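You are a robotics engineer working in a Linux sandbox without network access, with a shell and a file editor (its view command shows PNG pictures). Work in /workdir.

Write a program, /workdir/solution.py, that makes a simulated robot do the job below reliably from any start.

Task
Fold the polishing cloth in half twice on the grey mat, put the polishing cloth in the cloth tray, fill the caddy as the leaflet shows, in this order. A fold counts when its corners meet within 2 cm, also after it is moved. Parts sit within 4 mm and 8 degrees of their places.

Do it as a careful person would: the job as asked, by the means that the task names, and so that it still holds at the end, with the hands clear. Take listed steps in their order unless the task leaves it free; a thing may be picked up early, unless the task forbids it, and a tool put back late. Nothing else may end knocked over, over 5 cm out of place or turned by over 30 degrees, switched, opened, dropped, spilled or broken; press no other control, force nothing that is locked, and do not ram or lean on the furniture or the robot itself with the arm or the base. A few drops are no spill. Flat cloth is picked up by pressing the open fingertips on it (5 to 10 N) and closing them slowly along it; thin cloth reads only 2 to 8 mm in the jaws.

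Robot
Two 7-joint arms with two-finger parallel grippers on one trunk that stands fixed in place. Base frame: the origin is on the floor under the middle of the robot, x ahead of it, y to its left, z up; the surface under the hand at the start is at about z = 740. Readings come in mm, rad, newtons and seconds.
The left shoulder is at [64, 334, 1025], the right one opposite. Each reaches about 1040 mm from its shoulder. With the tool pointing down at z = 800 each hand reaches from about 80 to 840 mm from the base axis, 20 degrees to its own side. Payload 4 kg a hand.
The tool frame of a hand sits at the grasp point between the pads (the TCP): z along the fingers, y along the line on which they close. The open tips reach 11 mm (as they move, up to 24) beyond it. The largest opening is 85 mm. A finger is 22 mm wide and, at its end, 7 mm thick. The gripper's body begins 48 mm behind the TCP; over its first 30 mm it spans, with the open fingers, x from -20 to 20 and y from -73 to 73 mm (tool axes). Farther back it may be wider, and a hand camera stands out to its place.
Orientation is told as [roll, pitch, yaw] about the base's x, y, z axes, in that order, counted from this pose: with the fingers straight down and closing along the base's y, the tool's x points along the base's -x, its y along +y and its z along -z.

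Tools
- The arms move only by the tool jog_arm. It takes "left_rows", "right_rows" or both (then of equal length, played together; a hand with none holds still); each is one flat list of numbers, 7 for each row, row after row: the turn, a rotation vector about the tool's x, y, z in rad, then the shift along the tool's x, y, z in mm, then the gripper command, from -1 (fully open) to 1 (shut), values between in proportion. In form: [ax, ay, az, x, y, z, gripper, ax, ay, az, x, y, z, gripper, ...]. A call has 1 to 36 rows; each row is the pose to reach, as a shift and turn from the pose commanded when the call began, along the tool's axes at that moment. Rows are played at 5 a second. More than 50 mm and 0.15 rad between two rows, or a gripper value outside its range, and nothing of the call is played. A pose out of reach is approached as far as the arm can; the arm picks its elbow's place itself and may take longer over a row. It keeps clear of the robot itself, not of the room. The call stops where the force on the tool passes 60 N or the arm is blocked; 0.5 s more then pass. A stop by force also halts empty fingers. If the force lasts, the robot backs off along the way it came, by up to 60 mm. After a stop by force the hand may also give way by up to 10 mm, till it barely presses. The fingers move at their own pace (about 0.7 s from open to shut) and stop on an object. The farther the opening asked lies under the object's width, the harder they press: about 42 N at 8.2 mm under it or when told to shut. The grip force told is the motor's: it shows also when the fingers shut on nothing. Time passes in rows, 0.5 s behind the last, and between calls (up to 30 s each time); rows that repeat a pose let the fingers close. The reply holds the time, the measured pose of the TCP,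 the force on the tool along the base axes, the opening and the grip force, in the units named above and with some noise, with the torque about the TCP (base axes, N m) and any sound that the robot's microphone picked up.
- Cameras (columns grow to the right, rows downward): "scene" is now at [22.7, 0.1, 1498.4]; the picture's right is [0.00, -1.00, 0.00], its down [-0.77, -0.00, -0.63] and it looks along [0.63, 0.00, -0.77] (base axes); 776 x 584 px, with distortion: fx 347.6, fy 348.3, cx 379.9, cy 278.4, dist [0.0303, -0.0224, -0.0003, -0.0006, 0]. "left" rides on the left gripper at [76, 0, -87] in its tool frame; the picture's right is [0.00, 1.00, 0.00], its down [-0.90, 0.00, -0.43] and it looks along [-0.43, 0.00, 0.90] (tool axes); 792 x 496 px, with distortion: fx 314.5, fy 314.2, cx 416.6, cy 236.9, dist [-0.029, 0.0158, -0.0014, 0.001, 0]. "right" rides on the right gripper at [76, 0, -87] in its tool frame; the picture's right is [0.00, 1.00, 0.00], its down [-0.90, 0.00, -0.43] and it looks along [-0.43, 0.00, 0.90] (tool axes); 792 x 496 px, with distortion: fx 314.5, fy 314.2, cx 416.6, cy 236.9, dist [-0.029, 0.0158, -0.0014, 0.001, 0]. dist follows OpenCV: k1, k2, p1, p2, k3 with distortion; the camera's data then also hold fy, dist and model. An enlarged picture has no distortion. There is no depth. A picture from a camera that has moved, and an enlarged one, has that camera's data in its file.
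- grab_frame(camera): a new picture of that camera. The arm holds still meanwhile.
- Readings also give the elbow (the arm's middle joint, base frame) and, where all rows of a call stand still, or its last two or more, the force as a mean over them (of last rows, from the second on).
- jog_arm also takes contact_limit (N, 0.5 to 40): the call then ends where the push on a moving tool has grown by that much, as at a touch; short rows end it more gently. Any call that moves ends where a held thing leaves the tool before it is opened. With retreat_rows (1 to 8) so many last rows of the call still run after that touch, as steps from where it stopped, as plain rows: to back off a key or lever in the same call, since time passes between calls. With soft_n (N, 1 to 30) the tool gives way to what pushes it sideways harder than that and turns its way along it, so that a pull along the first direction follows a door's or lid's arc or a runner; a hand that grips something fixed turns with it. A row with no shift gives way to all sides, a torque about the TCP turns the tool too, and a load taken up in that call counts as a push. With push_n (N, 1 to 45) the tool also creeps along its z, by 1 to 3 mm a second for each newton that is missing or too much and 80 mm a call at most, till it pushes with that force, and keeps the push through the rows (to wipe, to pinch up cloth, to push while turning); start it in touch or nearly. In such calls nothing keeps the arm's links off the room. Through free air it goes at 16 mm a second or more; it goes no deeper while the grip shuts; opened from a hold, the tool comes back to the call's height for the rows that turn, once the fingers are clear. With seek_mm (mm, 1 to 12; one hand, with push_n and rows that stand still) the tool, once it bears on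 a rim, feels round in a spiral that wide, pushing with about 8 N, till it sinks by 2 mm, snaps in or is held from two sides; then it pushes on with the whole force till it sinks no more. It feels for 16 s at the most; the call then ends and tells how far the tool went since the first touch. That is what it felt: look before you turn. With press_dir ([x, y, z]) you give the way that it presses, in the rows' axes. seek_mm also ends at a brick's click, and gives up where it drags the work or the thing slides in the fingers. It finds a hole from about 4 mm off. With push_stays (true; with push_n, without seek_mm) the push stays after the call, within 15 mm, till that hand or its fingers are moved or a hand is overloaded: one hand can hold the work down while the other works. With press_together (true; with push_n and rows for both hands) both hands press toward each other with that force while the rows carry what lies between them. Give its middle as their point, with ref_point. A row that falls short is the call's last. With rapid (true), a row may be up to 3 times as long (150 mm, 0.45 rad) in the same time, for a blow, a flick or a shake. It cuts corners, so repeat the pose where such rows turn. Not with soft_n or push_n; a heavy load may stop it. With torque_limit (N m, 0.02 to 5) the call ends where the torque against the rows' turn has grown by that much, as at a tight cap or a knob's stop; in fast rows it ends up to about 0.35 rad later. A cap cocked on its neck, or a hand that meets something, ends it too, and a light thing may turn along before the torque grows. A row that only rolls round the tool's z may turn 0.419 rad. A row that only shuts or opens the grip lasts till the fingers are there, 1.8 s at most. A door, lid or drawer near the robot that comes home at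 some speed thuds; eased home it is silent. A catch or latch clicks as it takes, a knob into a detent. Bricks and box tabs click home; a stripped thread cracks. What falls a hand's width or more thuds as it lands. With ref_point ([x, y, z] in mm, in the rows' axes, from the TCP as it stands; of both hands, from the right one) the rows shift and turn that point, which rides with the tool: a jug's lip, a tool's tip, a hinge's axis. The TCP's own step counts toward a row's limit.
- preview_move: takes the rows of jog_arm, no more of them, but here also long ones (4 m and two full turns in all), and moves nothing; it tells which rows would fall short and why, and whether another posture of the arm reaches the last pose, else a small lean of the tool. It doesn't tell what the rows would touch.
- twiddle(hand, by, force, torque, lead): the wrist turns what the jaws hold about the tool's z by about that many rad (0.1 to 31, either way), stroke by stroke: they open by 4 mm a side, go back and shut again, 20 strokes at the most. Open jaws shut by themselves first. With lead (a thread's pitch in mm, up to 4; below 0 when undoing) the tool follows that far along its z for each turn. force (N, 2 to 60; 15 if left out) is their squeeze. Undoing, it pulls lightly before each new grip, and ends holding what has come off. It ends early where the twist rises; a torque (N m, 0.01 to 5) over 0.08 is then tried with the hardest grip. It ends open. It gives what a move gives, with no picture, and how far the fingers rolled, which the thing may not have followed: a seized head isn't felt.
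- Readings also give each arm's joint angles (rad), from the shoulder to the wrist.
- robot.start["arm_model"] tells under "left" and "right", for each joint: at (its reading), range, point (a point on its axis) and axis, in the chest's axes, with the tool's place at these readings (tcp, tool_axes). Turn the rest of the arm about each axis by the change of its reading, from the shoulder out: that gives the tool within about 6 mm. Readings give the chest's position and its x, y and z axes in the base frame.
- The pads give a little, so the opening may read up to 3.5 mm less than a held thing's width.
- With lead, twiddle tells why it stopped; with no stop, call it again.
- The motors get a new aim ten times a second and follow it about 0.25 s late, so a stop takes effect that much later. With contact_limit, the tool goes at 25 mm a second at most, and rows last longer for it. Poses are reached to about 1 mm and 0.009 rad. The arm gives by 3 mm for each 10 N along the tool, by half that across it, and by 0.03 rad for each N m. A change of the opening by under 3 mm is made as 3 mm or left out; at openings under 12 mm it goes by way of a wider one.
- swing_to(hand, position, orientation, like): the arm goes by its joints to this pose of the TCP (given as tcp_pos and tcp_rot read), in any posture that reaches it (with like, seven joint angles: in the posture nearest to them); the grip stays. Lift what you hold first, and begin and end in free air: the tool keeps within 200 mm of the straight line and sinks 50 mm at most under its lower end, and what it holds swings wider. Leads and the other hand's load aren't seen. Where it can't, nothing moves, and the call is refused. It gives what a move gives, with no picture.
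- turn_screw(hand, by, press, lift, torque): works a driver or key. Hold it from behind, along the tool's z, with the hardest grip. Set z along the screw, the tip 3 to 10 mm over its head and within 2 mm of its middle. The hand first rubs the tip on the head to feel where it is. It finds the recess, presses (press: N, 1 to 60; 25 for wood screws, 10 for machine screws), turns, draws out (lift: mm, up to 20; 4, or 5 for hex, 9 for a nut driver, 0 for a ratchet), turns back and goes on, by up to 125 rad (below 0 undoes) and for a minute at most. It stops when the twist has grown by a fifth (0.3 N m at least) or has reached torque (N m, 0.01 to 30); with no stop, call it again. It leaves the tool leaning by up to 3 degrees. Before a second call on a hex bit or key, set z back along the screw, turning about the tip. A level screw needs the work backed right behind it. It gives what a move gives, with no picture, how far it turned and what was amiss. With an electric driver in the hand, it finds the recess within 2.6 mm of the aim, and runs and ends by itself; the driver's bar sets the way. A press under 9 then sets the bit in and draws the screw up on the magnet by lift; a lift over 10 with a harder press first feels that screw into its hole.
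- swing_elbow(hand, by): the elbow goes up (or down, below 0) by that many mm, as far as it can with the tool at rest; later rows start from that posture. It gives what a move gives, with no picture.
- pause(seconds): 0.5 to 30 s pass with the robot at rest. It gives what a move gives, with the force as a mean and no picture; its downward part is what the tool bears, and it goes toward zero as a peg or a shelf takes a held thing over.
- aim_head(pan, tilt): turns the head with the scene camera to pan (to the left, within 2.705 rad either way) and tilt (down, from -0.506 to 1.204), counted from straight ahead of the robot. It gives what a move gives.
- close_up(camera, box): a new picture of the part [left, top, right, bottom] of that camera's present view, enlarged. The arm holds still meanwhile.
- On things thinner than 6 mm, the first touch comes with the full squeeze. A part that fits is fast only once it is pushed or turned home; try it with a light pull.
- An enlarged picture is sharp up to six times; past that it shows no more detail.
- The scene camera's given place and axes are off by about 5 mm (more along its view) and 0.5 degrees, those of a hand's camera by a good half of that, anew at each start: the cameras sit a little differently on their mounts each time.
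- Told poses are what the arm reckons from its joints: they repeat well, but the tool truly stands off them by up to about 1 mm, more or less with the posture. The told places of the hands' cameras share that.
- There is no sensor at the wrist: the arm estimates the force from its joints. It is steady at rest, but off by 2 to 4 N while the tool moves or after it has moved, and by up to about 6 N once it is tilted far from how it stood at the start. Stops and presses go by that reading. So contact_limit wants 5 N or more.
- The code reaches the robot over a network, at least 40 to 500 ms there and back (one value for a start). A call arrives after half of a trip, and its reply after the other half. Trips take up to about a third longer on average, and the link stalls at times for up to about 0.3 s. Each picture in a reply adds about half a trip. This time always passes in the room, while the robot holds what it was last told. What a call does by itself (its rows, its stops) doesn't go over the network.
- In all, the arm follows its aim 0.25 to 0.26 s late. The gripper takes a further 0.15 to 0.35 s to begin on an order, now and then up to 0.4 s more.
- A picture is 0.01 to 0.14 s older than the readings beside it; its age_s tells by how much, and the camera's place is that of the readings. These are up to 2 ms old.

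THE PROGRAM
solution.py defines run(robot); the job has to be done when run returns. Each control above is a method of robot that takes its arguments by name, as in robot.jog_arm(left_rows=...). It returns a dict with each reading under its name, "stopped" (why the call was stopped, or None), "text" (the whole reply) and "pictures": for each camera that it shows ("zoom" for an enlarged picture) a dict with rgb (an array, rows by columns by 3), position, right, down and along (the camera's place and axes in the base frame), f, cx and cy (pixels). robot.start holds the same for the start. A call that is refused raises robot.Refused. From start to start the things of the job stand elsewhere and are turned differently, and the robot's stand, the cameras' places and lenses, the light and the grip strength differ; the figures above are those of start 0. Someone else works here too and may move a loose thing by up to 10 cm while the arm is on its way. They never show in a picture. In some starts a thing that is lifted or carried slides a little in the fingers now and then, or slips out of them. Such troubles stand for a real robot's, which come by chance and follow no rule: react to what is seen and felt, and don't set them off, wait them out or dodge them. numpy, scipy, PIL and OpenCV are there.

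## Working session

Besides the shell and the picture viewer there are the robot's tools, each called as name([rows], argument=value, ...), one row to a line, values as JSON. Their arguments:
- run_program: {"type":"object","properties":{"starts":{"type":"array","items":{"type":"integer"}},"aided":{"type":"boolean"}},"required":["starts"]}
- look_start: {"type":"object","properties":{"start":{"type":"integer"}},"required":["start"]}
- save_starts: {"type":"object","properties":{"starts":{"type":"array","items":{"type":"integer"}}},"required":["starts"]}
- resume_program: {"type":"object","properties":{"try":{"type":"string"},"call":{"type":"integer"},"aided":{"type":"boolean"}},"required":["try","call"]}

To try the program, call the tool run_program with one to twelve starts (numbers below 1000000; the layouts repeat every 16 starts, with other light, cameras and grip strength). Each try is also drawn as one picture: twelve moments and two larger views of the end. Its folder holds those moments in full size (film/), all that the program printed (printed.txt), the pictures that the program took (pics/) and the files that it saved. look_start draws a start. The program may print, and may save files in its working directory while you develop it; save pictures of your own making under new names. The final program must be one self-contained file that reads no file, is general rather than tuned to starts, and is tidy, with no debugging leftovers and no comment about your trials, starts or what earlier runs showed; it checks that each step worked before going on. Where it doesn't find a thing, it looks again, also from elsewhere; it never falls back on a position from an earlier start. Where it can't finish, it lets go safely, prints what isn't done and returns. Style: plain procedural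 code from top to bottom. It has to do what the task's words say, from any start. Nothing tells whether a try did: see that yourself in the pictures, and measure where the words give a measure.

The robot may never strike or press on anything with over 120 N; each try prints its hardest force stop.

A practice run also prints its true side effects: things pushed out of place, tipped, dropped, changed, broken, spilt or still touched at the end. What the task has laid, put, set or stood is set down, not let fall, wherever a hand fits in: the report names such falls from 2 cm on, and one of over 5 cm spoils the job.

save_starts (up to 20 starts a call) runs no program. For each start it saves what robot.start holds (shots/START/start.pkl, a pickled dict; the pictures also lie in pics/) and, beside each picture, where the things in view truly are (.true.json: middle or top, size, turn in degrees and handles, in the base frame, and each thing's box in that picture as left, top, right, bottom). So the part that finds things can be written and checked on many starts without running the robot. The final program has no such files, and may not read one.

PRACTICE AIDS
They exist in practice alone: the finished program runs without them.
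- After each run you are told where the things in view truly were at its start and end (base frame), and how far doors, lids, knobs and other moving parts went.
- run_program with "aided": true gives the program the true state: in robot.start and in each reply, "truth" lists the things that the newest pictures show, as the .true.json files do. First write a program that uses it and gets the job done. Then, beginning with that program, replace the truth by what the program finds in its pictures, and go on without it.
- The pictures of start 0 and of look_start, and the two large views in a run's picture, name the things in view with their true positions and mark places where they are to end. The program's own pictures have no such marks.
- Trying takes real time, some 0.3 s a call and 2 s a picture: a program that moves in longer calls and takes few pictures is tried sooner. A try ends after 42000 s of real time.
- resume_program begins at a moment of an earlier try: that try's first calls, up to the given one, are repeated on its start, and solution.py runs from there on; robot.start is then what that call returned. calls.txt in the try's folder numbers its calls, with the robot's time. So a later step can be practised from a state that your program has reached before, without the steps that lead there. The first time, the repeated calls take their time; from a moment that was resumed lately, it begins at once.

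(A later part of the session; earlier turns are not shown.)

```bash
cd /workdir && cat src/f_parts.py
```

```text
# ---------------------------------------------------------------- the parts and the caddy

def is_seated(view, name):
    """Whether the view shows the part upright in its hole."""
    shape = [(shade, [(max(h, HOLE_DEPTH), r) for h, r in profile]) for shade, profile in PARTS[name]["shape"]]
    foot = hole(name)
    pixels = project(view, part_spheres(name, foot, Z)[:, :3])
    if pixels.min() < 0 or np.any(pixels >= view["rgb"].shape[1::-1]):
        return False
    margin = 32 * view["f"] / norm(foot - view["place"])
    score = matcher(view, PARTS[name]["colour"], [(shade, rings(profile)) for shade, profile in shape], pixels, margin)
    shift, quality = best_fit(lambda q: score(foot + level(q), np.eye(3)), (0, 0), (2, 2))
    note('seated', name, shift, quality) #dbg
    return quality > 0.5 and norm(shift) < 7


def look_down(p, radius=300):
    """A view of a place from the right hand, as nearly from above as the arm manages."""
    travel("right", vec(min(p[0], 640), max(p[1], state["wall"] + 150), 1020), upright(X), state["gap"]["right"])
    return look("right", level(p, TABLE), radius)


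def survey():
    """Find the caddy and the parts with the head, and from above where that fails or a part seems to have fallen."""
    for hand in HANDS:
        park(hand)
    missing = ["caddy", *PARTS]
    for spot in ("head", "caddy", (100, 200), (330, 200), (200, 480)):
        if spot == "head":
            view = look("scene", vec(state["front"] + 200, state["wall"] + 310, TABLE), 330)
        elif spot != "caddy" or "caddy" in state:
            view = look_down(state["caddy"][0] - 30 * X if spot == "caddy" else vec(state["front"], state["wall"]) + spot)
        if "caddy" in missing and (place := find_caddy(view)):
            state["caddy"] = place
            missing.remove("caddy")
        for name in [] if "caddy" in missing else list(missing):
            if is_seated(view, name):
                state["seated"].add(name)
                state["parts"].pop(name, None)
                missing.remove(name)
            elif (place := find_part(view, name)) and (name not in state["seated"] or norm(level(place[0] - hole(name))) > 15):
                state["seated"].discard(name)
                state["parts"][name] = place
                missing.remove(name)
        if not missing:
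            break
    note('survey', missing, *state.get('caddy', ()), sorted(n[:3] for n in state['seated']), *[x for p in state['parts'].values() for x in p]) #dbg
    need("caddy" not in missing, "the caddy is not to be seen")
    for name, (foot, axis) in list(state["parts"].items()):
        if name in missing:
            del state["parts"][name]
        elif axis[2] < 0.9 and name != "lens brush":
            state["parts"][name] = find_part(look_down(foot + 45 * axis, 110), name) or (foot, axis)


def grip_poses(name, foot, axis, lean, flip, depth=0.0):
    """Poses that hold the part with the tool leaning off its axis; the jaws close level."""
    if axis[2] > 0.9:
        sides = [heading(angle) for angle in np.arange(24) * np.pi / 12]
    else:
        sides = [unit(np.cross(axis, np.cross(axis, Z)))]
    point = foot + PARTS[name]["grip"] * axis
    for side in sides:
        z = np.sin(lean) * side - np.cos(lean) * axis
        x = flip * (np.cos(lean) * side + np.sin(lean) * axis)
        yield point - depth * z, np.column_stack([x, np.cross(z, x), z])


def best_pose(poses, gap, others, near, rise):
    """The pose with most room round it and above it, and its merit."""
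    def merit(p, R):
        room = min(clearance("right", p, R, gap, others), 18)
        if room > -20:
            room = min(room, clearance("right", p + rise * Z, R, gap, others), elbow_room("right", p + 170 * Z, R) + 10)
        return room + 10 * min(posture("right", p, R)[2], 0.45) - 1.5 * norm(turn_between(near, R))
    return max(((merit(p, R), p, R) for p, R in poses), key=lambda option: option[0])


def plan_grip(name, goal_axis, goal_foot):
    """The best way to take the part and bring it to its goal: merit, lean, flip, depth and the pose to take it."""
    part, (foot, axis) = PARTS[name], state["parts"][name]
    others, gap = obstacles(name), part["width"] + 20
    tall = part["shape"][-1][1][-1][0] - part["grip"] > 45
    if axis[2] > 0.9:
        leans = (0.55, 0.75) if tall else (0, 0.3, 0.55, 0.75)
    else:
        leans = (0.8, 1.0, 1.2) if goal_axis[2] > 0.9 else (np.pi / 2, 1.25, 1.9)
    plans = []
    for lean, flip in [(lean, flip) for lean in leans for flip in ((1, -1) if lean else (1,))]:
        if axis[2] > 0.9:
            depths = (0, 12) if lean and foot[1] < state["wall"] + 40 else (0,)
        else:
            p, R = next(grip_poses(name, foot, axis, lean, flip))
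            lowest = p[2] + tip_length(part["width"]) * R[2, 2] - 9 * abs(R[2, 0])
            depths = (max(TABLE + 2 - lowest, 0) / -R[2, 2],)
        for depth in depths:
            taking, p, R = best_pose(grip_poses(name, foot, axis, lean, flip, depth), gap, others, upright(X), 100)
            placing = best_pose(grip_poses(name, goal_foot, goal_axis, lean, flip, depth), gap - 6, others, R, 70)[0]
            merit = min(taking, placing) + 0.2 * max(taking, placing) - 5 * lean + flip - 6 * state["tried"].count((name, lean, flip))
            plans.append((merit, lean, flip, depth, p, R))
    return max(plans, key=lambda plan: plan[0])


def holds(name):
    return width("right") > PARTS[name]["squeeze"] + 2


def take(name, goal_axis, goal_foot):
    """Pick a part up, after a close look at it. Returns the lean, flip and depth of the grip."""
    part = PARTS[name]
    gap = part["width"] + 20
    for _ in range(4):
        merit, lean, flip, depth, p, R = plan_grip(name, goal_axis, goal_foot)
        note('plan', name, merit, lean, flip, depth, p, R[:, 2], R[:, 0]) #dbg
        need(merit > -10, f"the {name} can't be reached")
        travel("right", p + 100 * Z, R, gap)
        old_foot, old_axis = state["parts"][name]
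        old_point = old_foot + part["grip"] * old_axis
        places = (find_part(look(camera, old_foot + 55 * old_axis, 95), name) for camera in ("right", "scene"))
        place = next(filter(None, places), None)
        state["tried"] += [(name, lean, flip)] * (place is None)
        need(place is not None, f"the {name} is not where it was")
        foot, axis = state["parts"][name] = place
        point = foot + part["grip"] * axis
        if norm(point - old_point) < 14 and axis @ old_axis > 0.98:
            break
    else:
        raise Failed(f"the {name} won't stay put")
    R = spin(Z, 0 if axis[2] > 0.9 else bearing(axis) - bearing(old_axis)) @ R
    p = point - depth * R[:, 2]
    state["tried"].append((name, lean, flip))
    need(move({"right": [(p + 95 * Z, R)]}, hold=1), "the hand was stopped")
    state["aim"]["right"] = pose("right")
    need(move({"right": (p,)}, hold=1, contact_limit=9), f"the hand met something on its way to the {name}")
    move({"right": (None, None, part["squeeze"])}, hold=5)
    note('took', name, foot, axis, width('right'), state['now']['right_finger_force']) #dbg
    need(holds(name), f"the jaws missed the {name}")
    state["tried"].pop()
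    p, R = pose("right")
    state["held"] = name, R.T @ (foot - p) + Y * (R[:, 1] @ (p - point)), unit(R.T @ axis * vec(1, 0, 1))
    state["load"] = part_spheres(*state["held"])
    del state["parts"][name]
    need(move({"right": (p + 22 * Z,)}, step=15), f"the {name} slipped")
    return lean, flip, depth


def check_grip(views):
    """See whether the held part has slid in the jaws."""
    name, foot, axis = state["held"]
    p, R = pose("right")
    grip, across = PARTS[name]["grip"], np.cross(Y, axis)
    scores = []
    for view in views:
        pixels = project(view, part_spheres(name, p + R @ foot, R @ axis)[:, :3])
        pixels = np.clip(pixels, 0, np.array(view["rgb"].shape[1::-1]) - 1)
        area = 0.4 * PARTS[name]["width"] * grip * (view["f"] / norm(p - view["place"])) ** 2
        scores.append(part_matcher(view, name, pixels, 0.9 * view["f"] / norm(p - view["place"]), floor=area))

    def shifted(q):
        turned = spin(Y, q[2]) @ axis
        return foot + grip * (axis - turned) + q[0] * across + q[1] * axis, turned

    def likely(q):
        new_foot, new_axis = shifted(q)
        return sum(score(p + R @ new_foot, R @ new_axis) for score in scores) - 0.02 * np.sum(np.log1p((q / vec(2, 4, 0.05)) ** 2))

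    q, quality = max((best_fit(likely, np.zeros(3), size * vec(1, 1, 0.02)) for size in (4, -8)), key=lambda fit: fit[1])
    note('grip', name, q[:2], np.degrees(q[2]), quality, likely(np.zeros(3))) #dbg
    if quality > max(likely(np.zeros(3)) + 0.28, 0.5):
        state["held"] = name, *shifted(q)
        state["load"] = part_spheres(*state["held"])


def holding_pose(R, goal_foot):
    """The pose near R that has the held part upright with its foot at the goal."""
    _, foot, axis = state["held"]
    tipped = np.cross(R @ axis, Z)
    R = spin(tipped, np.arcsin(norm(tipped))) @ R
    return goal_foot - R @ foot, R


def let_go():
    """Open the jaws and draw the hand up."""
    name, state["held"] = state["held"][0], None
    move({"right": (None, None, min(width("right") + 15, OPEN))}, hold=3)
    p, R = state["aim"]["right"]
    rise = next(z for z in (100, 85, 70, 55, 0) if z == 0 or posture("right", p + z * Z, R)[2] > 0.05)
    need(move({"right": (p + rise * Z,)}, step=20, hold=1), f"the hand was stopped as it left the {name}")


def bring_over_hole(name, grip):
    """Carry the held part over its hole, and make sure that the caddy is still there. Returns the tool's rotation."""
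    def unmoved(place):
        return norm(place[0] - state["caddy"][0]) + 80 * abs(wrap(place[1] - state["caddy"][1])) < 4

    sure = False
    for _ in range(4):
        poses = grip_poses(name, hole(name), Z, *grip)
        R = best_pose(poses, PARTS[name]["width"] + 14, obstacles(), state["aim"]["right"][1], 70)[2]
        travel("right", *holding_pose(R, hole(name) + (HOLE_DEPTH + 20) * Z), state["gap"]["right"], name)
        views = [look(camera, hole(name) + 50 * Z, reach) for camera, reach in (("scene", 170), ("right", 110))]
        check_grip(views)
        fits = (fit_caddy(view, *state["caddy"]) for view in views)
        if sure or any(quality > 0.22 and unmoved(place) for place, quality in fits):
            return R
        park("right", name)
        place = find_caddy(look("scene", state["caddy"][0], 260))
        need(place is not None, "the caddy is not to be seen")
        sure, state["caddy"] = unmoved(place), place
    raise Failed("the caddy won't stay put")


def insert(name, grip):
    """Feel for the hole with light touches, the likeliest places first, and push the held part home."""
    home, R = holding_pose(bring_over_hole(name, grip), hole(name))
    steps = np.arange(-8, 8.1, 0.2)
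    spots = grid(steps, steps, 0).reshape(-1, 3)
    odds = (4 + np.sum(spots ** 2, axis=1) / 2.5 + (spots @ R[:, 1]) ** 2 / 2) ** -2.0
    rim = home[2] + HOLE_DEPTH
    hover = rim + 8
    for _ in range(45):
        spot = spots[odds.argmax()]
        need(move({"right": (level(home + spot, hover), R)}, step=6, hold=1) and holds(name), f"the {name} slipped")
        state["aim"]["right"] = pose("right")
        move({"right": [(level(home + spot, hover), R), (home + spot - 7 * Z,)]}, step=2, contact_limit=6)
        p = pose("right")[0]
        note('down', name, spot, p - home, width('right')) #dbg
        if home[2] + 3 < p[2] < rim - 5:
            move({"right": (None,)}, hold=5, push_n=14, press_dir=[float(v) for v in -R[2]])
        if pose("right")[0][2] < rim - 14:
            let_go()
            state["seated"].add(name)
            return
        hover = max(p[2], rim - 2) + 4
        for tried, share in ((level(p - home), 0.9), (spot, 0.3)):
            odds *= 1 - share * np.exp(-(np.linalg.norm(spots - tried, axis=1) / 1.1) ** 4)
    raise Failed(f"the {name} won't go into its hole")


def free_spots(name, allowed):
    """Places on the mat where the part could be set down with room round it, the nearest first."""
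    others = obstacles(name)
    here = state["parts"][name][0] if name in state["parts"] else pose("right")[0]
    spots = grid(state["front"] + np.arange(45, 460, 20), state["wall"] + np.arange(55, 640, 20), TABLE).reshape(-1, 3)
    spots = [p for p in spots if on_mat(p, 40) and allowed(p)]
    room = [distance(np.array([[*p + z * Z, PARTS[name]["width"] / 2] for z in (14, 60)]), others) for p in spots]
    costs = [norm(level(p - here)) + 6 * max(60 - r, 0) + max(norm(level(p - SHOULDER["right"])) - 620, 0) * 3
             + 3 * max(state["wall"] + 110 - p[1], 0) for p, r in zip(spots, room)]
    return [spots[k] for k in np.argsort(costs) if room[k] > 15]


def set_down(name, p, R):
    """Lower the held thing onto the mat at this pose and leave it."""
    travel("right", p + 22 * Z, R, state["gap"]["right"], name)
    move({"right": (p - 12 * Z,)}, step=5, contact_limit=5)
    need(pose("right")[0][2] < p[2] + 17, f"the {name} met something as it was lowered")
    move({"right": (pose("right")[0],)})
    let_go()


def best_goal(name, goals):
    """The merit of moving the part to the first of these places (foot, axis) that the hand can manage well, and that place."""
    return max(((min(plan_grip(name, axis, foot)[0], 8), (foot, axis)) for foot, axis in goals), key=lambda option: option[0], default=(-99, None))


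def shift_part(name, foot, axis):
    """Move a part to another place on the mat."""
    lean, flip, depth = take(name, axis, foot)
    poses = grip_poses(name, foot, axis, lean, flip, depth)
    set_down(name, *best_pose(poses, PARTS[name]["width"] + 14, obstacles(), state["aim"]["right"][1], 70)[1:])
    state["parts"][name] = foot, axis


def fill_hole(name):
    """Put a part into its hole. One that lies badly for that is first turned in the open."""
    survey()
    if name in state["seated"]:
        return
    need(name in state["parts"], f"the {name} is not to be seen")
    merit = plan_grip(name, Z, hole(name))[0]
    if state["parts"][name][1][2] < 0.9 and merit < 8:
        others = obstacles(name)
        spots = free_spots(name, lambda p: p[1] > state["wall"] + 300 and p[0] > state["front"] + 110 and p[1] < state["tray"][1] - 230)
        goals = [lying(name, *p[:2], np.pi * 0.85) for p in spots]
        better, goal = best_goal(name, [goal for goal in goals if distance(part_spheres(name, *goal), others) > 60][:4])
        if better > merit:
            shift_part(name, *goal)
    insert(name, take(name, Z, hole(name)))


def shift_caddy(shifts):
    """Carry the empty caddy by the first of these shifts whose way is clear. Returns whether there was one."""
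    (middle, angle), others = state["caddy"], obstacles("caddy")
    for shift in shifts:
        way = np.vstack([caddy_spheres(middle + k * shift, angle) for k in (0.5, 1)])
        if distance(way, others) > 4 and way[:, 1].min() > state["wall"] + 25:
            break
    else:
        return False
    poses = [tips_at(middle + along * heading(angle) - 20 * Z, pointed(upright(end * heading(angle)), heading(angle), lean), CADDY[1])[:2]
             for along in (-10, 15, -35, 40, -60) for end in (1, -1) for lean in (0, 0.3, -0.3)]
    gap = CADDY[1] + 20

    def merit(p, R):
        return min(best_pose([(p + way, R)], gap, others, upright(X), 100)[0] for way in (0, shift)) - norm(level(p - middle)) / 30

    p, R = max(poses, key=lambda at: merit(*at))
    note('caddy grip', shift, merit(p, R)) #dbg
    if merit(p, R) < 4:
        return False
    travel("right", p + 110 * Z, R, gap)
    place = find_caddy(look("right", middle, 130))
    if place is None or norm(place[0] - middle) > 4:
        return True
    need(move({"right": (p,)}, hold=1, contact_limit=9), "the hand met something on its way to the caddy")
    move({"right": (None, None, CADDY[1] - 8)}, hold=5)
    need(width("right") > CADDY[1] - 5, "the jaws missed the caddy")
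    carried = move({"right": [(p + 4 * Z,), (p + shift + 4 * Z,), (p + shift,)]}, step=8, hold=1, contact_limit=15)
    move({"right": (level(pose("right")[0], p[2]),)}, step=4)
    shift = level(pose("right")[0] - p)
    state["caddy"], state["caddy shift"] = (middle + shift, place[1]), state["caddy shift"] + shift
    move({"right": (None, None, gap)}, hold=3)
    need(move({"right": (pose("right")[0] + 90 * Z,)}, step=20) and carried, "the caddy met something on its way")
    return True
```

```bash
cd /workdir && cat src/d_things.py src/e_paths.py; cat dev/ov.py dev/dl.py dev/q20.py
```

```text
# ---------------------------------------------------------------- finding the things

def axes_along(axis):
    """A rotation whose z lies along axis."""
    x = unit(np.cross(axis, Y if abs(axis[1]) < 0.8 else Z))
    return np.column_stack([x, np.cross(axis, x), axis])


def rings(profile):
    turn = np.linspace(0, 2 * np.pi, 20, endpoint=False)
    return np.vstack([np.column_stack([r * np.cos(turn), r * np.sin(turn), h + 0 * turn]) for h, r in profile])


def rounded(half_x, half_y, radius, z):
    turn = np.concatenate([np.linspace(k, k + 1, 4) for k in range(4)]) * np.pi / 2
    signs = np.repeat([(1, 1), (-1, 1), (-1, -1), (1, -1)], 4, axis=0)
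    flat = signs * vec(half_x - radius, half_y - radius) + radius * np.column_stack([np.cos(turn), np.sin(turn)])
    return np.column_stack([flat, np.full(16, z)])


def matcher(view, colour, pieces, pixels, margin, area=np.inf, floor=0.0):
    """A score from 0 to 1 for how well a model, put at a place and turned, covers a patch of its colour.

    The model is a row of convex pieces along its z, each coloured, black, white or of no sure shade.
    """
    low = np.maximum(pixels.min(axis=0) - margin, 0).astype(int)
    high = (pixels.max(axis=0) + margin).astype(int)
    window = np.s_[low[1]:high[1], low[0]:high[0]]
    own, value = evidence(view, colour)[window], view["value"][window]
    dark = np.clip((0.65 - value) / 0.15, -1, 1) * (own < 0.3)
    white = np.clip((value - 1.1) / 0.15, -1, 1) * (own < 0)
    shades = ("background", "colour", "black", "white", "unsure")
    gains = np.stack([0 * own, own, 0.4 * dark, 0.2 * white, 0.4 * np.maximum(own, 0)]).astype(np.float32)
    shrink = min(1.0, 200 / max(own.shape))
    gains = np.stack([cv2.resize(gain, None, fx=shrink, fy=shrink, interpolation=cv2.INTER_AREA) for gain in gains])
    total = np.clip(np.maximum(gains[1], 0).sum(), floor * shrink ** 2, area * shrink ** 2) + 1

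    def score(place, R):
        canvas = np.zeros(gains.shape[1:], np.uint8)
        facing = (view["place"] - place) @ R[:, 2] > 50
        for shade, points in pieces if facing else pieces[::-1]:
            outline = (project(view, place + points @ R.T) - low + 0.5) * shrink - 0.5
            hull = cv2.convexHull(np.clip(outline * 16, -3e4, 3e4).astype(np.int32))
            cv2.fillConvexPoly(canvas, hull, shades.index(shade), shift=4)
        return float(np.take_along_axis(gains, canvas[None], 0).sum() / total)
    return score


def part_matcher(view, name, pixels, scale, **limits):
    pieces = [(shade, rings(profile)) for shade, profile in PARTS[name]["shape"]]
    score = matcher(view, PARTS[name]["colour"], pieces, pixels, 45 * scale, **limits)
    return lambda foot, axis: score(foot, axes_along(axis))


def lying(name, x, y, angle):
    """The foot and axis of a part that lies on its side with its grip at x, y."""
    part = PARTS[name]
    axis = unit(heading(angle) + part["slope"] * Z)
    return vec(x, y, TABLE + part["width"] / 2) - part["middle"] * axis, axis


def on_mat(p, margin=0.0):
    """Whether a place is on the mat and not behind the leaflet."""
    eye, (left, right) = state["cameras"]["scene"]["place"], state["leaflet"]
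    hidden = all(np.cross(unit(level(b - a)), p - a)[2] > -max(margin, 0) for a, b in ((left, right), (eye, right), (left, eye)))
    return not hidden and p[0] > state["front"] + margin and state["wall"] + margin < p[1] < state["wall"] + MAT[1]


def over_caddy(p, margin):
    middle, angle = state["caddy"]
    return np.all(np.abs((level(p) - level(middle)) @ spin(Z, angle))[:2] < vec(*CADDY[:2]) / 2 + margin)


def find_part(view, name):
    """The part's foot and axis, standing or lying, or None if the view doesn't show it."""
    part, best = PARTS[name], (0.35, None)
    middle = unproject(view, np.array(view["rgb"].shape[1::-1]) / 2, TABLE + 40)
    bridge = int(30 * view["f"] / norm(middle - view["place"])) if part["label"] else 3
    for pixels in blobs(evidence(view, part["colour"]) > 0.3, bridge):
        if pixels.min() < 1 or np.any(pixels + 2 > view["rgb"].shape[1::-1]):
            continue
        centre = (pixels.min(axis=0) + pixels.max(axis=0)) / 2
        upright_at, flat_at = (unproject(view, centre, TABLE + z) for z in (part["middle"], part["width"] / 2))
        scale = view["f"] / ((upright_at - view["place"]) @ view["axes"][2])
        share = len(pixels) / scale ** 2 / (part["width"] * 2 * part["middle"])
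        if not on_mat(upright_at, -25) or not 0.15 < share < 1.8 or np.abs(flat_at - state["tray"]).max() < TRAY[0] / 2:
            continue
        score = part_matcher(view, name, pixels, scale, area=1.1 * len(pixels))
        fits = []
        for z in (TABLE, TABLE + CADDY[2]) if over_caddy(upright_at, 35) else (TABLE,):
            q, quality = best_fit(lambda q: score(level(q, z), Z), unproject(view, centre, z + part["middle"])[:2], (5, 5))
            if z == TABLE or over_caddy(q, 0):
                fits.append((quality + 0.03, (level(q, z), Z)))
        angle = max(np.arange(24) * np.pi / 12, key=lambda angle: score(*lying(name, *flat_at[:2], angle)))
        for flip in (0, np.pi):
            q, quality = best_fit(lambda q: score(*lying(name, *q)), (*flat_at[:2], angle + flip), (4, 4, 0.1))
            foot, axis = lying(name, *q)
            if min(foot[1], (foot + 2 * part["middle"] * axis)[1]) > state["wall"] - 8:
                fits.append((quality, (foot, axis)))
        note('part', name, upright_at, *[fit[0] for fit in fits]) #dbg
        best = max([best] + fits, key=lambda fit: fit[0])
    return best[1]


def search(view, points, outward, z, depths, angles):
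    """The place, within these depths of the mat, and the turn at which a bright shape's edges show best."""
    xs, ys = state["front"] + np.arange(-100, 700, 4), state["wall"] + np.arange(-100, 1000, 4)
    cells = grid(xs, ys, z)
    slopes = np.gradient(cv2.GaussianBlur(sample(view, view["tone"], cells), (0, 0), 0.7))
    pixels = project(view, cells)
    shown = np.all((pixels > 0) & (pixels < view["rgb"].shape[1::-1]), axis=-1)
    spectra = rfft2(shown * np.array(slopes) / (np.hypot(*slopes) + 0.04))
    allowed = (cells[..., 0] > state["front"] + depths[0]) & (cells[..., 0] < state["front"] + depths[1])
    guesses = []
    for angle in angles:
        turn, stencil = spin(Z, angle).T, np.zeros((2, len(xs), len(ys)), np.float32)
        rows, columns, _ = np.round(points @ turn / 4).astype(int).T
        stencil[:, rows, columns] = -(outward @ turn).T[:2]
        response = allowed * irfft2(np.sum(spectra * rfft2(stencil).conj(), axis=0), stencil.shape[1:])
        guesses.append((response.max(), cells.reshape(-1, 3)[response.argmax()], angle))
    return max(guesses, key=lambda guess: guess[0])[1:]


def caddy_edges():
    """Points on the edges of the caddy's top and its empty holes, and the ways off the top from them."""
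    edges = [(vec(x, s * CADDY[1] / 2, 0), s * Y) for s in (1, -1) for x in np.linspace(-92, 92, 32)]
    edges += [(vec(s * CADDY[0] / 2, y, 0), s * X) for s in (1, -1) for y in np.linspace(-20, 20, 10)]
    for centre, diameter in (part["hole"] for name, part in PARTS.items() if name not in state["seated"]):
        edges += [(centre * X + heading(a) * diameter / 2, -heading(a)) for a in np.arange(24) * np.pi / 12]
    return np.swapaxes(edges, 0, 1)


def fit_caddy(view, middle, angle):
    """Match the caddy's edges near a guess. Returns its place and how well they match."""
    points, outward = caddy_edges()

    def score(q, reach):
        turn = spin(Z, q[2]).T
        return contrast(view, view["tone"], level(q, TABLE + CADDY[2]) + points @ turn, outward @ turn, reach)

    q = (*middle[:2], angle)
    for reach in (7, 2):
        q, quality = best_fit(lambda q: score(q, reach), q, (reach / 3, reach / 3, reach / 200))
    note('caddy', q, quality) #dbg
    return (level(q, TABLE + CADDY[2]), q[2]), quality


def find_caddy(view):
    """The middle of the caddy's top and the bearing of its largest hole, or None."""
    fits, angles = [], np.arange(-45, 45) * np.pi / 45
    if "caddy" in state:
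        fits.append(fit_caddy(view, *state["caddy"]))
        angles = state["caddy"][1] + (angles[25:66] if state["seated"] else angles)
    if not fits or fits[0][1] < 0.42:
        fits.append(fit_caddy(view, *search(view, *caddy_edges(), TABLE + CADDY[2], (0, 520), angles)))
    place, quality = max(fits, key=lambda fit: fit[1])
    return place if quality > 0.25 and on_mat(place[0]) and norm(place[0] - state.get("caddy", place)[0]) < 160 else None


def find_tray(view):
    """The middle of the blue tray on the mat and its turn, or None."""
    pieces = [("colour", np.vstack([rounded(TRAY[0] / 2, TRAY[0] / 2, 10, z) for z in (0, TRAY[1])]))]
    for pixels in blobs(evidence(view, "blue") > 0.3, 5)[:3]:
        (x, y), sides, _ = cv2.minAreaRect(unproject(view, pixels, TABLE + TRAY[1] / 2)[:, :2].astype(np.float32))
        if all(0.85 < side / TRAY[0] < 1.25 for side in sides):
            score = matcher(view, "blue", pieces, pixels, 20)
            q, quality = best_fit(lambda q: score(vec(*q[:2], TABLE), spin(Z, q[2])), (x, y, 0), (4, 4, 0.03))
            note('tray', q, quality) #dbg
            return vec(*q[:2], TABLE), q[2]
    return None


def find_bounds(view, tray):
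    """Note the table's front edge, the wall on the right and the foot of the leaflet."""
    def edge(places, saturation):
        return places[np.argmax(np.median(np.gradient(saturation, axis=0), axis=1))]

    xs = tray[0] - np.arange(TRAY[0] / 2 + 15, 350)
    state["front"] = front = edge(xs, sample(view, view["saturation"], grid(xs, tray[1] - np.arange(0, 600, 5), TABLE)))
    xs, ys = front + np.r_[10:80:4, 380:650:8], tray[1] + np.arange(0, 250)
    state["wall"] = edge(ys, sample(view, view["saturation"], grid(xs, ys, TABLE)).T) - MAT[1]
    foot = np.linspace(-0.5, 0.5, 90)[:, None] * LEAFLET * Y
    middle, angle = search(view, foot, np.tile(-X, (90, 1)), TABLE, (330, 620), np.arange(-0.4, 0.41, 0.015))
    state["leaflet"] = middle + spin(Z, angle) @ foot[-1], middle + spin(Z, angle) @ foot[0]


# ---------------------------------------------------------------- keeping clear

def hand_spheres(gap):
    """The hand and wrist as balls (x, y, z, radius) in the tool's frame; the fingertips come first."""
    reach, half = tip_length(gap), gap / 2
    pairs = [(5, half + 3.5, reach - 6, 6), (-5, half + 3.5, reach - 6, 6), (0, half + 5, reach - 22, 12),
             (0, half + 14, reach - 45, 16), (0, 31 + half / 2, -62, 21), (0, 14, -68, 20), (58, 28, -168, 30)]
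    single = [(0, 0, -118, 40), (0, 0, -160, 46), (0, 0, -205, 46), (0, 0, -255, 48), (80, 0, -98, 30), (55, 0, -130, 26)]
    return np.array([(x, side * y, z, r) for x, y, z, r in pairs for side in (1, -1)] + single)


def part_spheres(name, foot, axis):
    heights, radii = np.array([ring for _, profile in PARTS[name]["shape"] for ring in profile]).T
    along = np.linspace(8, heights[-1] - 6, 9)
    return np.column_stack([foot + along[:, None] * axis, np.interp(along, heights, radii) + 1])


def caddy_spheres(middle, angle):
    points = np.array([(x, y, -14) for x in np.linspace(-88, 88, 11) for y in (-15, 0, 15)])
    return np.column_stack([middle + points @ spin(Z, angle).T, np.full(len(points), 16)])


def hole(name):
    """The middle of the floor of the part's hole."""
    middle, angle = state["caddy"]
    return middle + PARTS[name]["hole"][0] * heading(angle) - HOLE_DEPTH * Z


def obstacles(*without):
    """The leaflet, the caddy and the parts as balls."""
    left, right = state["leaflet"]
    back = np.cross(unit(left - right), Z)
    spheres = [[(*(left + (right - left) * k + (17 + 0.5 * z) * back + z * Z), 18)
                for k in np.linspace(0.035, 0.965, 14) for z in range(15, 260, 30)]]
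    if "caddy" not in without:
        spheres.append(caddy_spheres(*state["caddy"]))
    spheres += [part_spheres(name, *place) for name, place in state["parts"].items() if name not in without]
    spheres += [part_spheres(name, hole(name), Z) for name in state["seated"] if name not in without]
    return np.vstack(spheres)


def distance(spheres, others):
    return float(np.min(cdist(spheres[:, :3], others[:, :3]) - spheres[:, 3:] - others[:, 3]))


def elbow_room(hand, p, R):
    """How far the elbow keeps from the wall, toward which it drifts when the wrist is nearly straight."""
    angles, elbow, _ = posture(hand, p, R)
    return elbow[1] - state["wall"] - 58 - 200 * max(0.62 - angles[5], 0)


def clearance(hand, p, R, gap, others, load=None, spare=0.08):
    """How far the arm and its load keep from the room; far below zero where it can't reach."""
    _, elbow, room = posture(hand, p, R)
    if room < spare:
        return -100 + 100 * room
    own = hand_spheres(gap) if load is None else np.vstack([hand_spheres(gap), load])
    own[:, :3] = p + own[:, :3] @ R.T
    arm = np.column_stack([np.linspace(p - WRIST_TO_TCP * R[:, 2], elbow, 4), np.full(4, 58)])
    above = np.min(own[6:20, 2] - own[6:20, 3]) - TABLE
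    own = np.vstack([own, arm])
    return min(distance(own, others), np.min(own[:, 1] - own[:, 3]) - state["wall"], above, elbow_room(hand, p, R))


def open_air(hand, p, R, height):
    """A place for the hand, near p, that is high and well away from the wall and the leaflet."""
    wrist_side = max(WRIST_TO_TCP * R[1, 2] - 70, 0)
    spot = vec(min(p[0], state["front"] + 300), max(p[1], state["wall"] + 200 + wrist_side), height)
    shifts = sorted((vec(x, y, 0) for x in range(-400, 401, 25) for y in (0, 50, 100)), key=norm)
    return next((spot + shift for shift in shifts if posture(hand, spot + shift, R)[2] > 0.2), spot)


def go(hand, p, R, gap, others, load):
    """Go to a pose by the lowest way that is clear."""
    p0, R0 = state["aim"][hand]
    turn, spare = turn_between(R0, R), 0.08 if posture(hand, p0, R0)[2] > 0.08 else -1

    def clear(way):
        poses = [(a + (b - a) * k, Rotation.from_rotvec(turn * (s + (t - s) * k)).as_matrix() @ R0)
                 for (a, s), (b, t) in zip([(p0, 0)] + way, way) for k in np.linspace(0, 1, 2 + int(norm(b - a) / 25))]
        return min(clearance(hand, *at, gap, others, load, spare) for at in poses)

    wanted = min(15, *(clearance(hand, *at, gap, others, load, spare) for at in ((p0, R0), (p, R)))) - 2
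    ways = [[(level(p0, max(p0[2], z)), 0), (level(p, max(p[2], z)), 1)] for z in (0, max(p0[2], p[2]), 900, 940, 980)]
    for z in (900, 990):
        first, last = open_air(hand, p0, R0, max(p0[2], z)), open_air(hand, p, R, max(p[2], z))
        ways += [[(last, 1)], [(first, 0), (last, 1)], [(level(p0, first[2]), 0), (first, 0), (last, 1), (level(p, last[2]), 1)]]
    best = (-np.inf, None)
    for way in ways:
        best = max(best, (clear(way + [(p, 1)]), way), key=lambda option: option[0])
        if best[0] > wanted:
            break
    note('go', p, best[0], wanted, [w[0] for w in best[1]]) #dbg
    need(best[0] > min(wanted, 0) - 5, f"there is no clear way for the {hand} hand")
    way = [(a, Rotation.from_rotvec(turn * s).as_matrix() @ R0, gap) for a, s in best[1] if min(norm(a - p0), norm(a - p)) > 1]
    need(move({hand: way + [(p, R, gap)]}, step=45 if load is None else 30, hold=1), f"the {hand} hand was stopped on its way")


def travel(hand, p, R, gap, carried=None):
    """Go to a pose round whatever is in the way; large turns are made high up, by the joints."""
    others, load = obstacles(carried), state["load"] if carried else None
    p0, R0 = state["aim"][hand]
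    wound = abs(posture(hand, p, R)[0][6] - joints(hand)[6]) > 2.2
    if elbow_strayed(hand) > 70 or wound or norm(turn_between(R0, R)) > 0.75:
        height = 1010 if carried else 970
        if p0[2] < height - 5 or p0[1] < state["wall"] + 160:
            go(hand, open_air(hand, p0, R0, height), R0, state["gap"][hand], others, load)
        try:
            swing(hand, open_air(hand, p, R, max(height, p[2])), R)
        except state["robot"].Refused:
            swing(hand, vec(430, SIDE[hand] * 250, 1030), upright(X))
            swing(hand, open_air(hand, p, R, max(height, p[2])), R)
    go(hand, p, R, gap, others, load)


def park(hand, carried=None):
    """Take the hand to where it hides nothing of the mat from the head."""
    p = vec(215, -320, 1000) if hand == "right" else vec(300, 420, 1000)
    if norm(state["aim"][hand][0] - p) > 10:
        travel(hand, p, upright(X), state["gap"][hand], carried)
# ov.py RUN[,RUN] ST[,ST] REGEX cols w [max] : marked pictures
exec(open('/workdir/dev/dl.py').read())
ims=[];lab=[]; W=int(sys.argv[5])
for run in sys.argv[1].split(','):
  for st in (starts(run) if sys.argv[2]=='all' else map(int,sys.argv[2].split(','))):
    P=pics(run,st,sys.argv[3])
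    if len(sys.argv)>6: P=eval('P['+sys.argv[6]+']')
    for e in P:
        v=VV(e); im=bgr(v).copy()
        for T in [t for t in e['r'].get('truth',[]) if t['name']=='polishing cloth']:
            for i,k in enumerate(np.array(T['own_corners'])):
                p=project(v,k).astype(int); cv2.circle(im,tuple(map(int,p)),5,(0,0,255),1); cv2.putText(im,str(i),(int(p[0])+6,int(p[1])+18),0,.7,(0,0,255),2)
        h,w=im.shape[:2]; c=min(w//2,int(h*.62)); im=im[:,w//2-c:w//2+c]
        ims.append(cv2.resize(im,(W,int(W/1.24)),interpolation=cv2.INTER_AREA)); lab.append(f"{run} {st} #{e['n']} {e['kw']['camera'][0]}")
show(ims,int(sys.argv[4]),1,lab)
import sys,importlib; sys.path.insert(0,'/workdir'); sys.path.insert(0,'/workdir/dev')
import glob
exec(''.join(open(f).read() for f in sorted(glob.glob('/workdir/src/[a-y]_*.py'))),globals())
from logs import load,starts,pic,tr
from montage import montage
from truth import truth
def note(*a): print(*[np.round(x,2) if isinstance(x,(float,np.ndarray)) else x for x in a])
def V(e): return view_of(pic(e))
def bgr(v): return np.ascontiguousarray(v['rgb'][...,::-1])
def show(ims,cols=3,scale=1,lab=None): montage(ims,cols,'/workdir/view/a.png',scale,lab)
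def VV(e):
    v=V(e); f=e.get('fix',{}).get(e['kw']['camera'])
    return develop(corrected(v,f) if f is not None else v)
def pics(run,st,rx):
    import re
    return [e for e in load(run,st) if 'pic' in e and re.search(rx,e['who']+' '+e['kw']['camera'])]
def over(v,name,foot,axis,im=None,col=(255,0,255)):
    im=bgr(v).copy() if im is None else im
    for sh,pr in PARTS[name]['shape']:
        cv2.polylines(im,[cv2.convexHull((project(v,foot+rings(pr)@axes_along(axis).T)*16).astype(np.int32))],True,col,1,cv2.LINE_AA,4)
    return im
def world(st):
    T=truth(st%16); m=vec(*T['grey mat']['top']); state.update(front=m[0]-345,wall=m[1]-458,seated=set(),tried=[],parts={})
    state['leaflet']=vec(m[0]+120,m[1]+35,740),vec(m[0]+120,m[1]-365,740); state['cameras']={'scene':{'place':vec(23,0,1498)}}
    return T
exec(open('/workdir/dev/dl.py').read())
# q20 RUN STARTS|all cols W 'expr on list P2 (right peeks) P3 (tray peeks) P1 (fold-1 peeks)'
import re
ims=[];lab=[]; W=int(sys.argv[4])
for st in (starts(sys.argv[1]) if sys.argv[2]=='all' else map(int,sys.argv[2].split(','))):
    P1=pics(sys.argv[1],st,'match_corners'); P2=pics(sys.argv[1],st,'match_top.* right'); P3=pics(sys.argv[1],st,'match_top.* left'); END=pics(sys.argv[1],st,'^snap')
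    for e in eval(sys.argv[5]):
        v=VV(e); im=bgr(v).copy()
        for T in [t for t in e['r'].get('truth',[]) if t['name']=='polishing cloth']:
            for i,k in enumerate(np.array(T['own_corners'])):
                p=project(v,k).astype(int); cv2.circle(im,tuple(map(int,p)),5,(0,0,255),1); cv2.putText(im,str(i),(int(p[0])+6,int(p[1])+18),0,.7,(0,0,255),2)
        h,w=im.shape[:2]; c=min(w//2,int(h*.62)); im=im[:,w//2-c:w//2+c]
        ims.append(cv2.resize(im,(W,int(W/1.24)),interpolation=cv2.INTER_AREA)); lab.append(f"{st} #{e['n']} {e['kw']['camera'][0]}")
show(ims,int(sys.argv[3]),1,lab)
```

```bash
cd /workdir && for s in 1157 1244; do echo "== $s"; grep -v '^#' runs/027_start$s/out.txt | grep -v '^go \|^part \|^caddy \[\|^tray \|^seated\|^truth' | cut -c1-220 | head -50; done; ls runs/027_start1157
```

```text
== 1157
bounds 403.84 -495.06 [835,87,740] [812,-333,740]
survey [] [686,-241,768] -0.74 [] [600,-430,740] [0,0,1] [782,-407,740] [0,0,1] [472,-384,740] [0,0,1] [496,-214,748] [0.52,-0.86,0]
handcal left [0,-2,9] 0.97
handcal right [-1,2,8] 0.98
calib [[616,299,740],[684,-239,768]] [-1,1,-9] [2.98,2.42,6.2] 396.49 -489.00
V 60 39 22
survey [] [683,-239,768] -0.73 [] [599,-430,740] [0,0,1] [781,-405,740] [0,0,1] [469,-385,740] [0,0,1] [493,-215,748] [0.52,-0.85,0]
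caddy grip [0,-70,0] 21.07
FAILED fold_all 0 the jaws missed the caddy
V 60 39 22
F 5.80
W 1 2.10
F 6.80
W 1 2.40
taut 85.09 202.66 [2.2, -3.3, -1.1] [-0.6, 1.7, -1.3]
edge [32,107,0] [-1,-70,0] [6,8,67]
tip right [-2,-63,0] [0.91,0.4,0] 10.44
F 5.40
W 1 2.40
taut 262.10 349.83 [1.9, -2.2, -0.4] [0.8, 1.4, -1.7]
edge [-3,26,0] [124,-106,0] [1,24,66]
tip left [-3,26,0] [1,-0.01,0] 1.30
F 4.20
W 1 0.00
F 4.30
W 1 1.00
taut 254.12 281.18 [3.6, -3.0, 0.1] [-0.9, 1.1, -1.0]
edge [-3,150,0] [6,-154,0] [7,4,5]
edge [-3,150,0] [6,-154,0] [7,4,5]
K flat [[262,146,33],[263,-147,59],[8,-154,1],[1,152,1]]
edge [-3,150,0] [6,-154,0] [7,4,5]
FAILED carry {'left': [(array([688.9267718 , 116.84880362, 818.        ]), array([[ 4.23285655e-02,  9.89688839e-01,  1.36836745e-01],
       [ 9.55336489e-01,  4.72293461e-14, -2.95520207e-01],
       [-2.92473050e-01,  1.43234082e-01, -9.45485861e-01]])), (array([638.93387305, 115.86896977, 845.        ]), array([[ 0.11342961,  0.98565687,  0.12495706],
       [ 0.95300633, -0.0723777 , -0.29417752],
       [-0.28091398,  0.1524533 , -0.947547  ]])), (array([588.92617815, 115.38891694, 850.        ]), array([[ 0.2538475 ,  0.96188243,  0.10170368],
       [ 0.93276366, -0.21561662, -0.28889693],
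       [-0.25595588,  0.16820125, -0.95194271]])), (array([533.90587684, 115.26068365, 820.        ]), array([[ 0.45443521,  0.88810265,  0.06900962],
       [ 0.86445927, -0.42098904, -0.27473334],
       [-0.21493911,  0.18450451, -0.95904081]])), (array([489.62960548, 115.4505302 , 775.        ]), array([[ 0.63448452,  0.77188319,  0.04032048],
       [ 0.75369477, -0.60628092, -0.25370779],
       [-0.17138724,  0.191363  , -0.96644018]])), (array([475.6209406 , 115.53601906, 750.        ]), array([[ 0.6884098 ,  0.72462049,  0.03189175],
       [ 0.70820043, -0.66201247, -0.24533984],
       [-0.15666554,  0.1914801 , -0.96891242]]))], 'right': [(array([ 697.14166322, -160.63197311,  818.        ]), array([[ 4.23285655e-02, -9.89688839e-01,  1.36836745e-01],
       [-9.55336489e-01,  4.72293461e-14,  2.95520207e-01],
       [-2.92473050e-01, -1.43234082e-01, -9.45485861e-01]])), (array([ 647.17835676, -162.61136901,  845.        ]), array([[ 0.11915247, -0.98516217,  0.12352407],
       [-0.95225267, -0.07816678,  0.29513523],
       [-0.28110059, -0.15279222, -0.94743707]])), (array([ 597.22984646, -165.09054594,  850.        ]), array([[ 0.27054842, -0.95778143,  0.09725375],
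       [-0.92795919, -0.23255348,  0.29122262],
       [-0.25631092, -0.16903733, -0.95169906]])), (array([ 542.29832204, -168.21746539,  820.        ]), array([[ 0.4850151 , -0.87244844,  0.05995058],
== 1244
bounds 405.88 -485.94 [871,-28,740] [885,-448,740]
survey [] [713,-202,768] -2.52 [] [821,-341,740] [0,0,1] [646,-391,740] [0,0,1] [475,-447,740] [0,0,1] [516,-333,748] [0.23,-0.97,0]
handcal left [0.63,-1.19,-4.17] 0.96
handcal right [0.62,-0.19,-1.05] 0.97
calib [[617,302,740],[709,-202,768]] [0,2,-8] [5,-0,14] 397.72 -485.47
V 68 39 34
survey [] [708,-202,768] -2.50 [] [819,-341,740] [0,0,1] [645,-394,740] [0,0,1] [474,-452,740] [0,0,1] [514,-338,748] [0.25,-0.97,0]
caddy grip [0,-20,0] 21.21
FAILED fold_all 5 the hand met something on its way to the caddy
V 68 39 34
F 8.90
W 1 8.00
F 10.10
W 1 7.30
taut 65.45 79.54 [0.5, -1.7, -1.2] [0.2, 3.2, 0.3]
edge [52,83,0] [32,-134,0] [5,16,49]
tip right [10,-29,0] [1,-0.04,0] 25.70
F 7.10
W 1 2.40
taut 215.20 282.43 [-0.8, -3.2, 0.2] [0.3, 4.5, -0.5]
edge [153,123,0] [169,-169,0] [4,12,11]
edge [153,106,0] [164,-167,0] [12,13,21]
FAILED fold_all 5 a finger met something on its way to the cloth
K lost [[171,-110,16],[147,-166,27],[156,123,1],[229,169,5]] 64.00
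calls.txt
film
film.png
log.pkl
out.txt
pics
printed.txt
solution.py
```

```bash
cd /workdir && for s in 1157 1244; do echo "== $s"; grep -n 'shift_caddy\|caddy' runs/027_start$s/out.txt | cut -c1-260 | tail -14; done; python3 dev/ov.py 027 1157,1244 'shift_caddy|survey|spread' 4 480 :4
```

```text
== 1157
11:caddy [686,-241,-1] 0.69
32:caddy [684,-239,-1] 0.90
39:caddy [687,-241,-1] 0.68
43:caddy [683,-239,-1] 0.68
55:caddy grip [0,-70,0] 21.07
57:#20 [42 135] jog_a go<travel<shift_caddy |r [676.8,-231.9,878.5] F[2,-1,-1] w78.4 e[381,-266,1289] j0.80 
58:#21 [42 137] close shift_caddy<make_room<fold_all right
59:caddy [684,-238,-1] 0.88
60:#22 [48 152] jog_a shift_caddy<make_room<fold_all |r [676.4,-232.2,769.0] F[0,1,-1] w78.0 e[411,-259,1245] j1.03 
61:#23 [50 159] jog_a shift_caddy<make_room<fold_all |r [676.5,-232.2,769.1] F[0,1,-1] w50.0 e[411,-260,1246] j1.03 
62:FAILED fold_all 0 the jaws missed the caddy
== 1244
11:caddy [713,-202,-3] 0.63
32:caddy [709,-202,-3] 0.84
39:caddy [713,-202,-3] 0.64
43:caddy [708,-202,-3] 0.62
55:caddy grip [0,-20,0] 21.21
57:#20 [43 136] jog_a go<travel<shift_caddy |r [716.6,-195.7,877.1] F[1,-2,1] w78.0 e[415,-266,1242] j0.65 
58:#21 [43 138] close shift_caddy<make_room<fold_all right
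59:caddy [707,-203,-3] 0.82
60:#22 [49 151] jog_a shift_caddy<make_room<fold_all |r [716.0,-195.9,781.4] F[0,-1,1] w78.4 e[433,-265,1209] j0.86 stopped in row 3 (right hand): the force on the tool changed by as much as was asked; the commanded pose now lies on the row's line,as far along
61:FAILED fold_all 5 the hand met something on its way to the caddy
```

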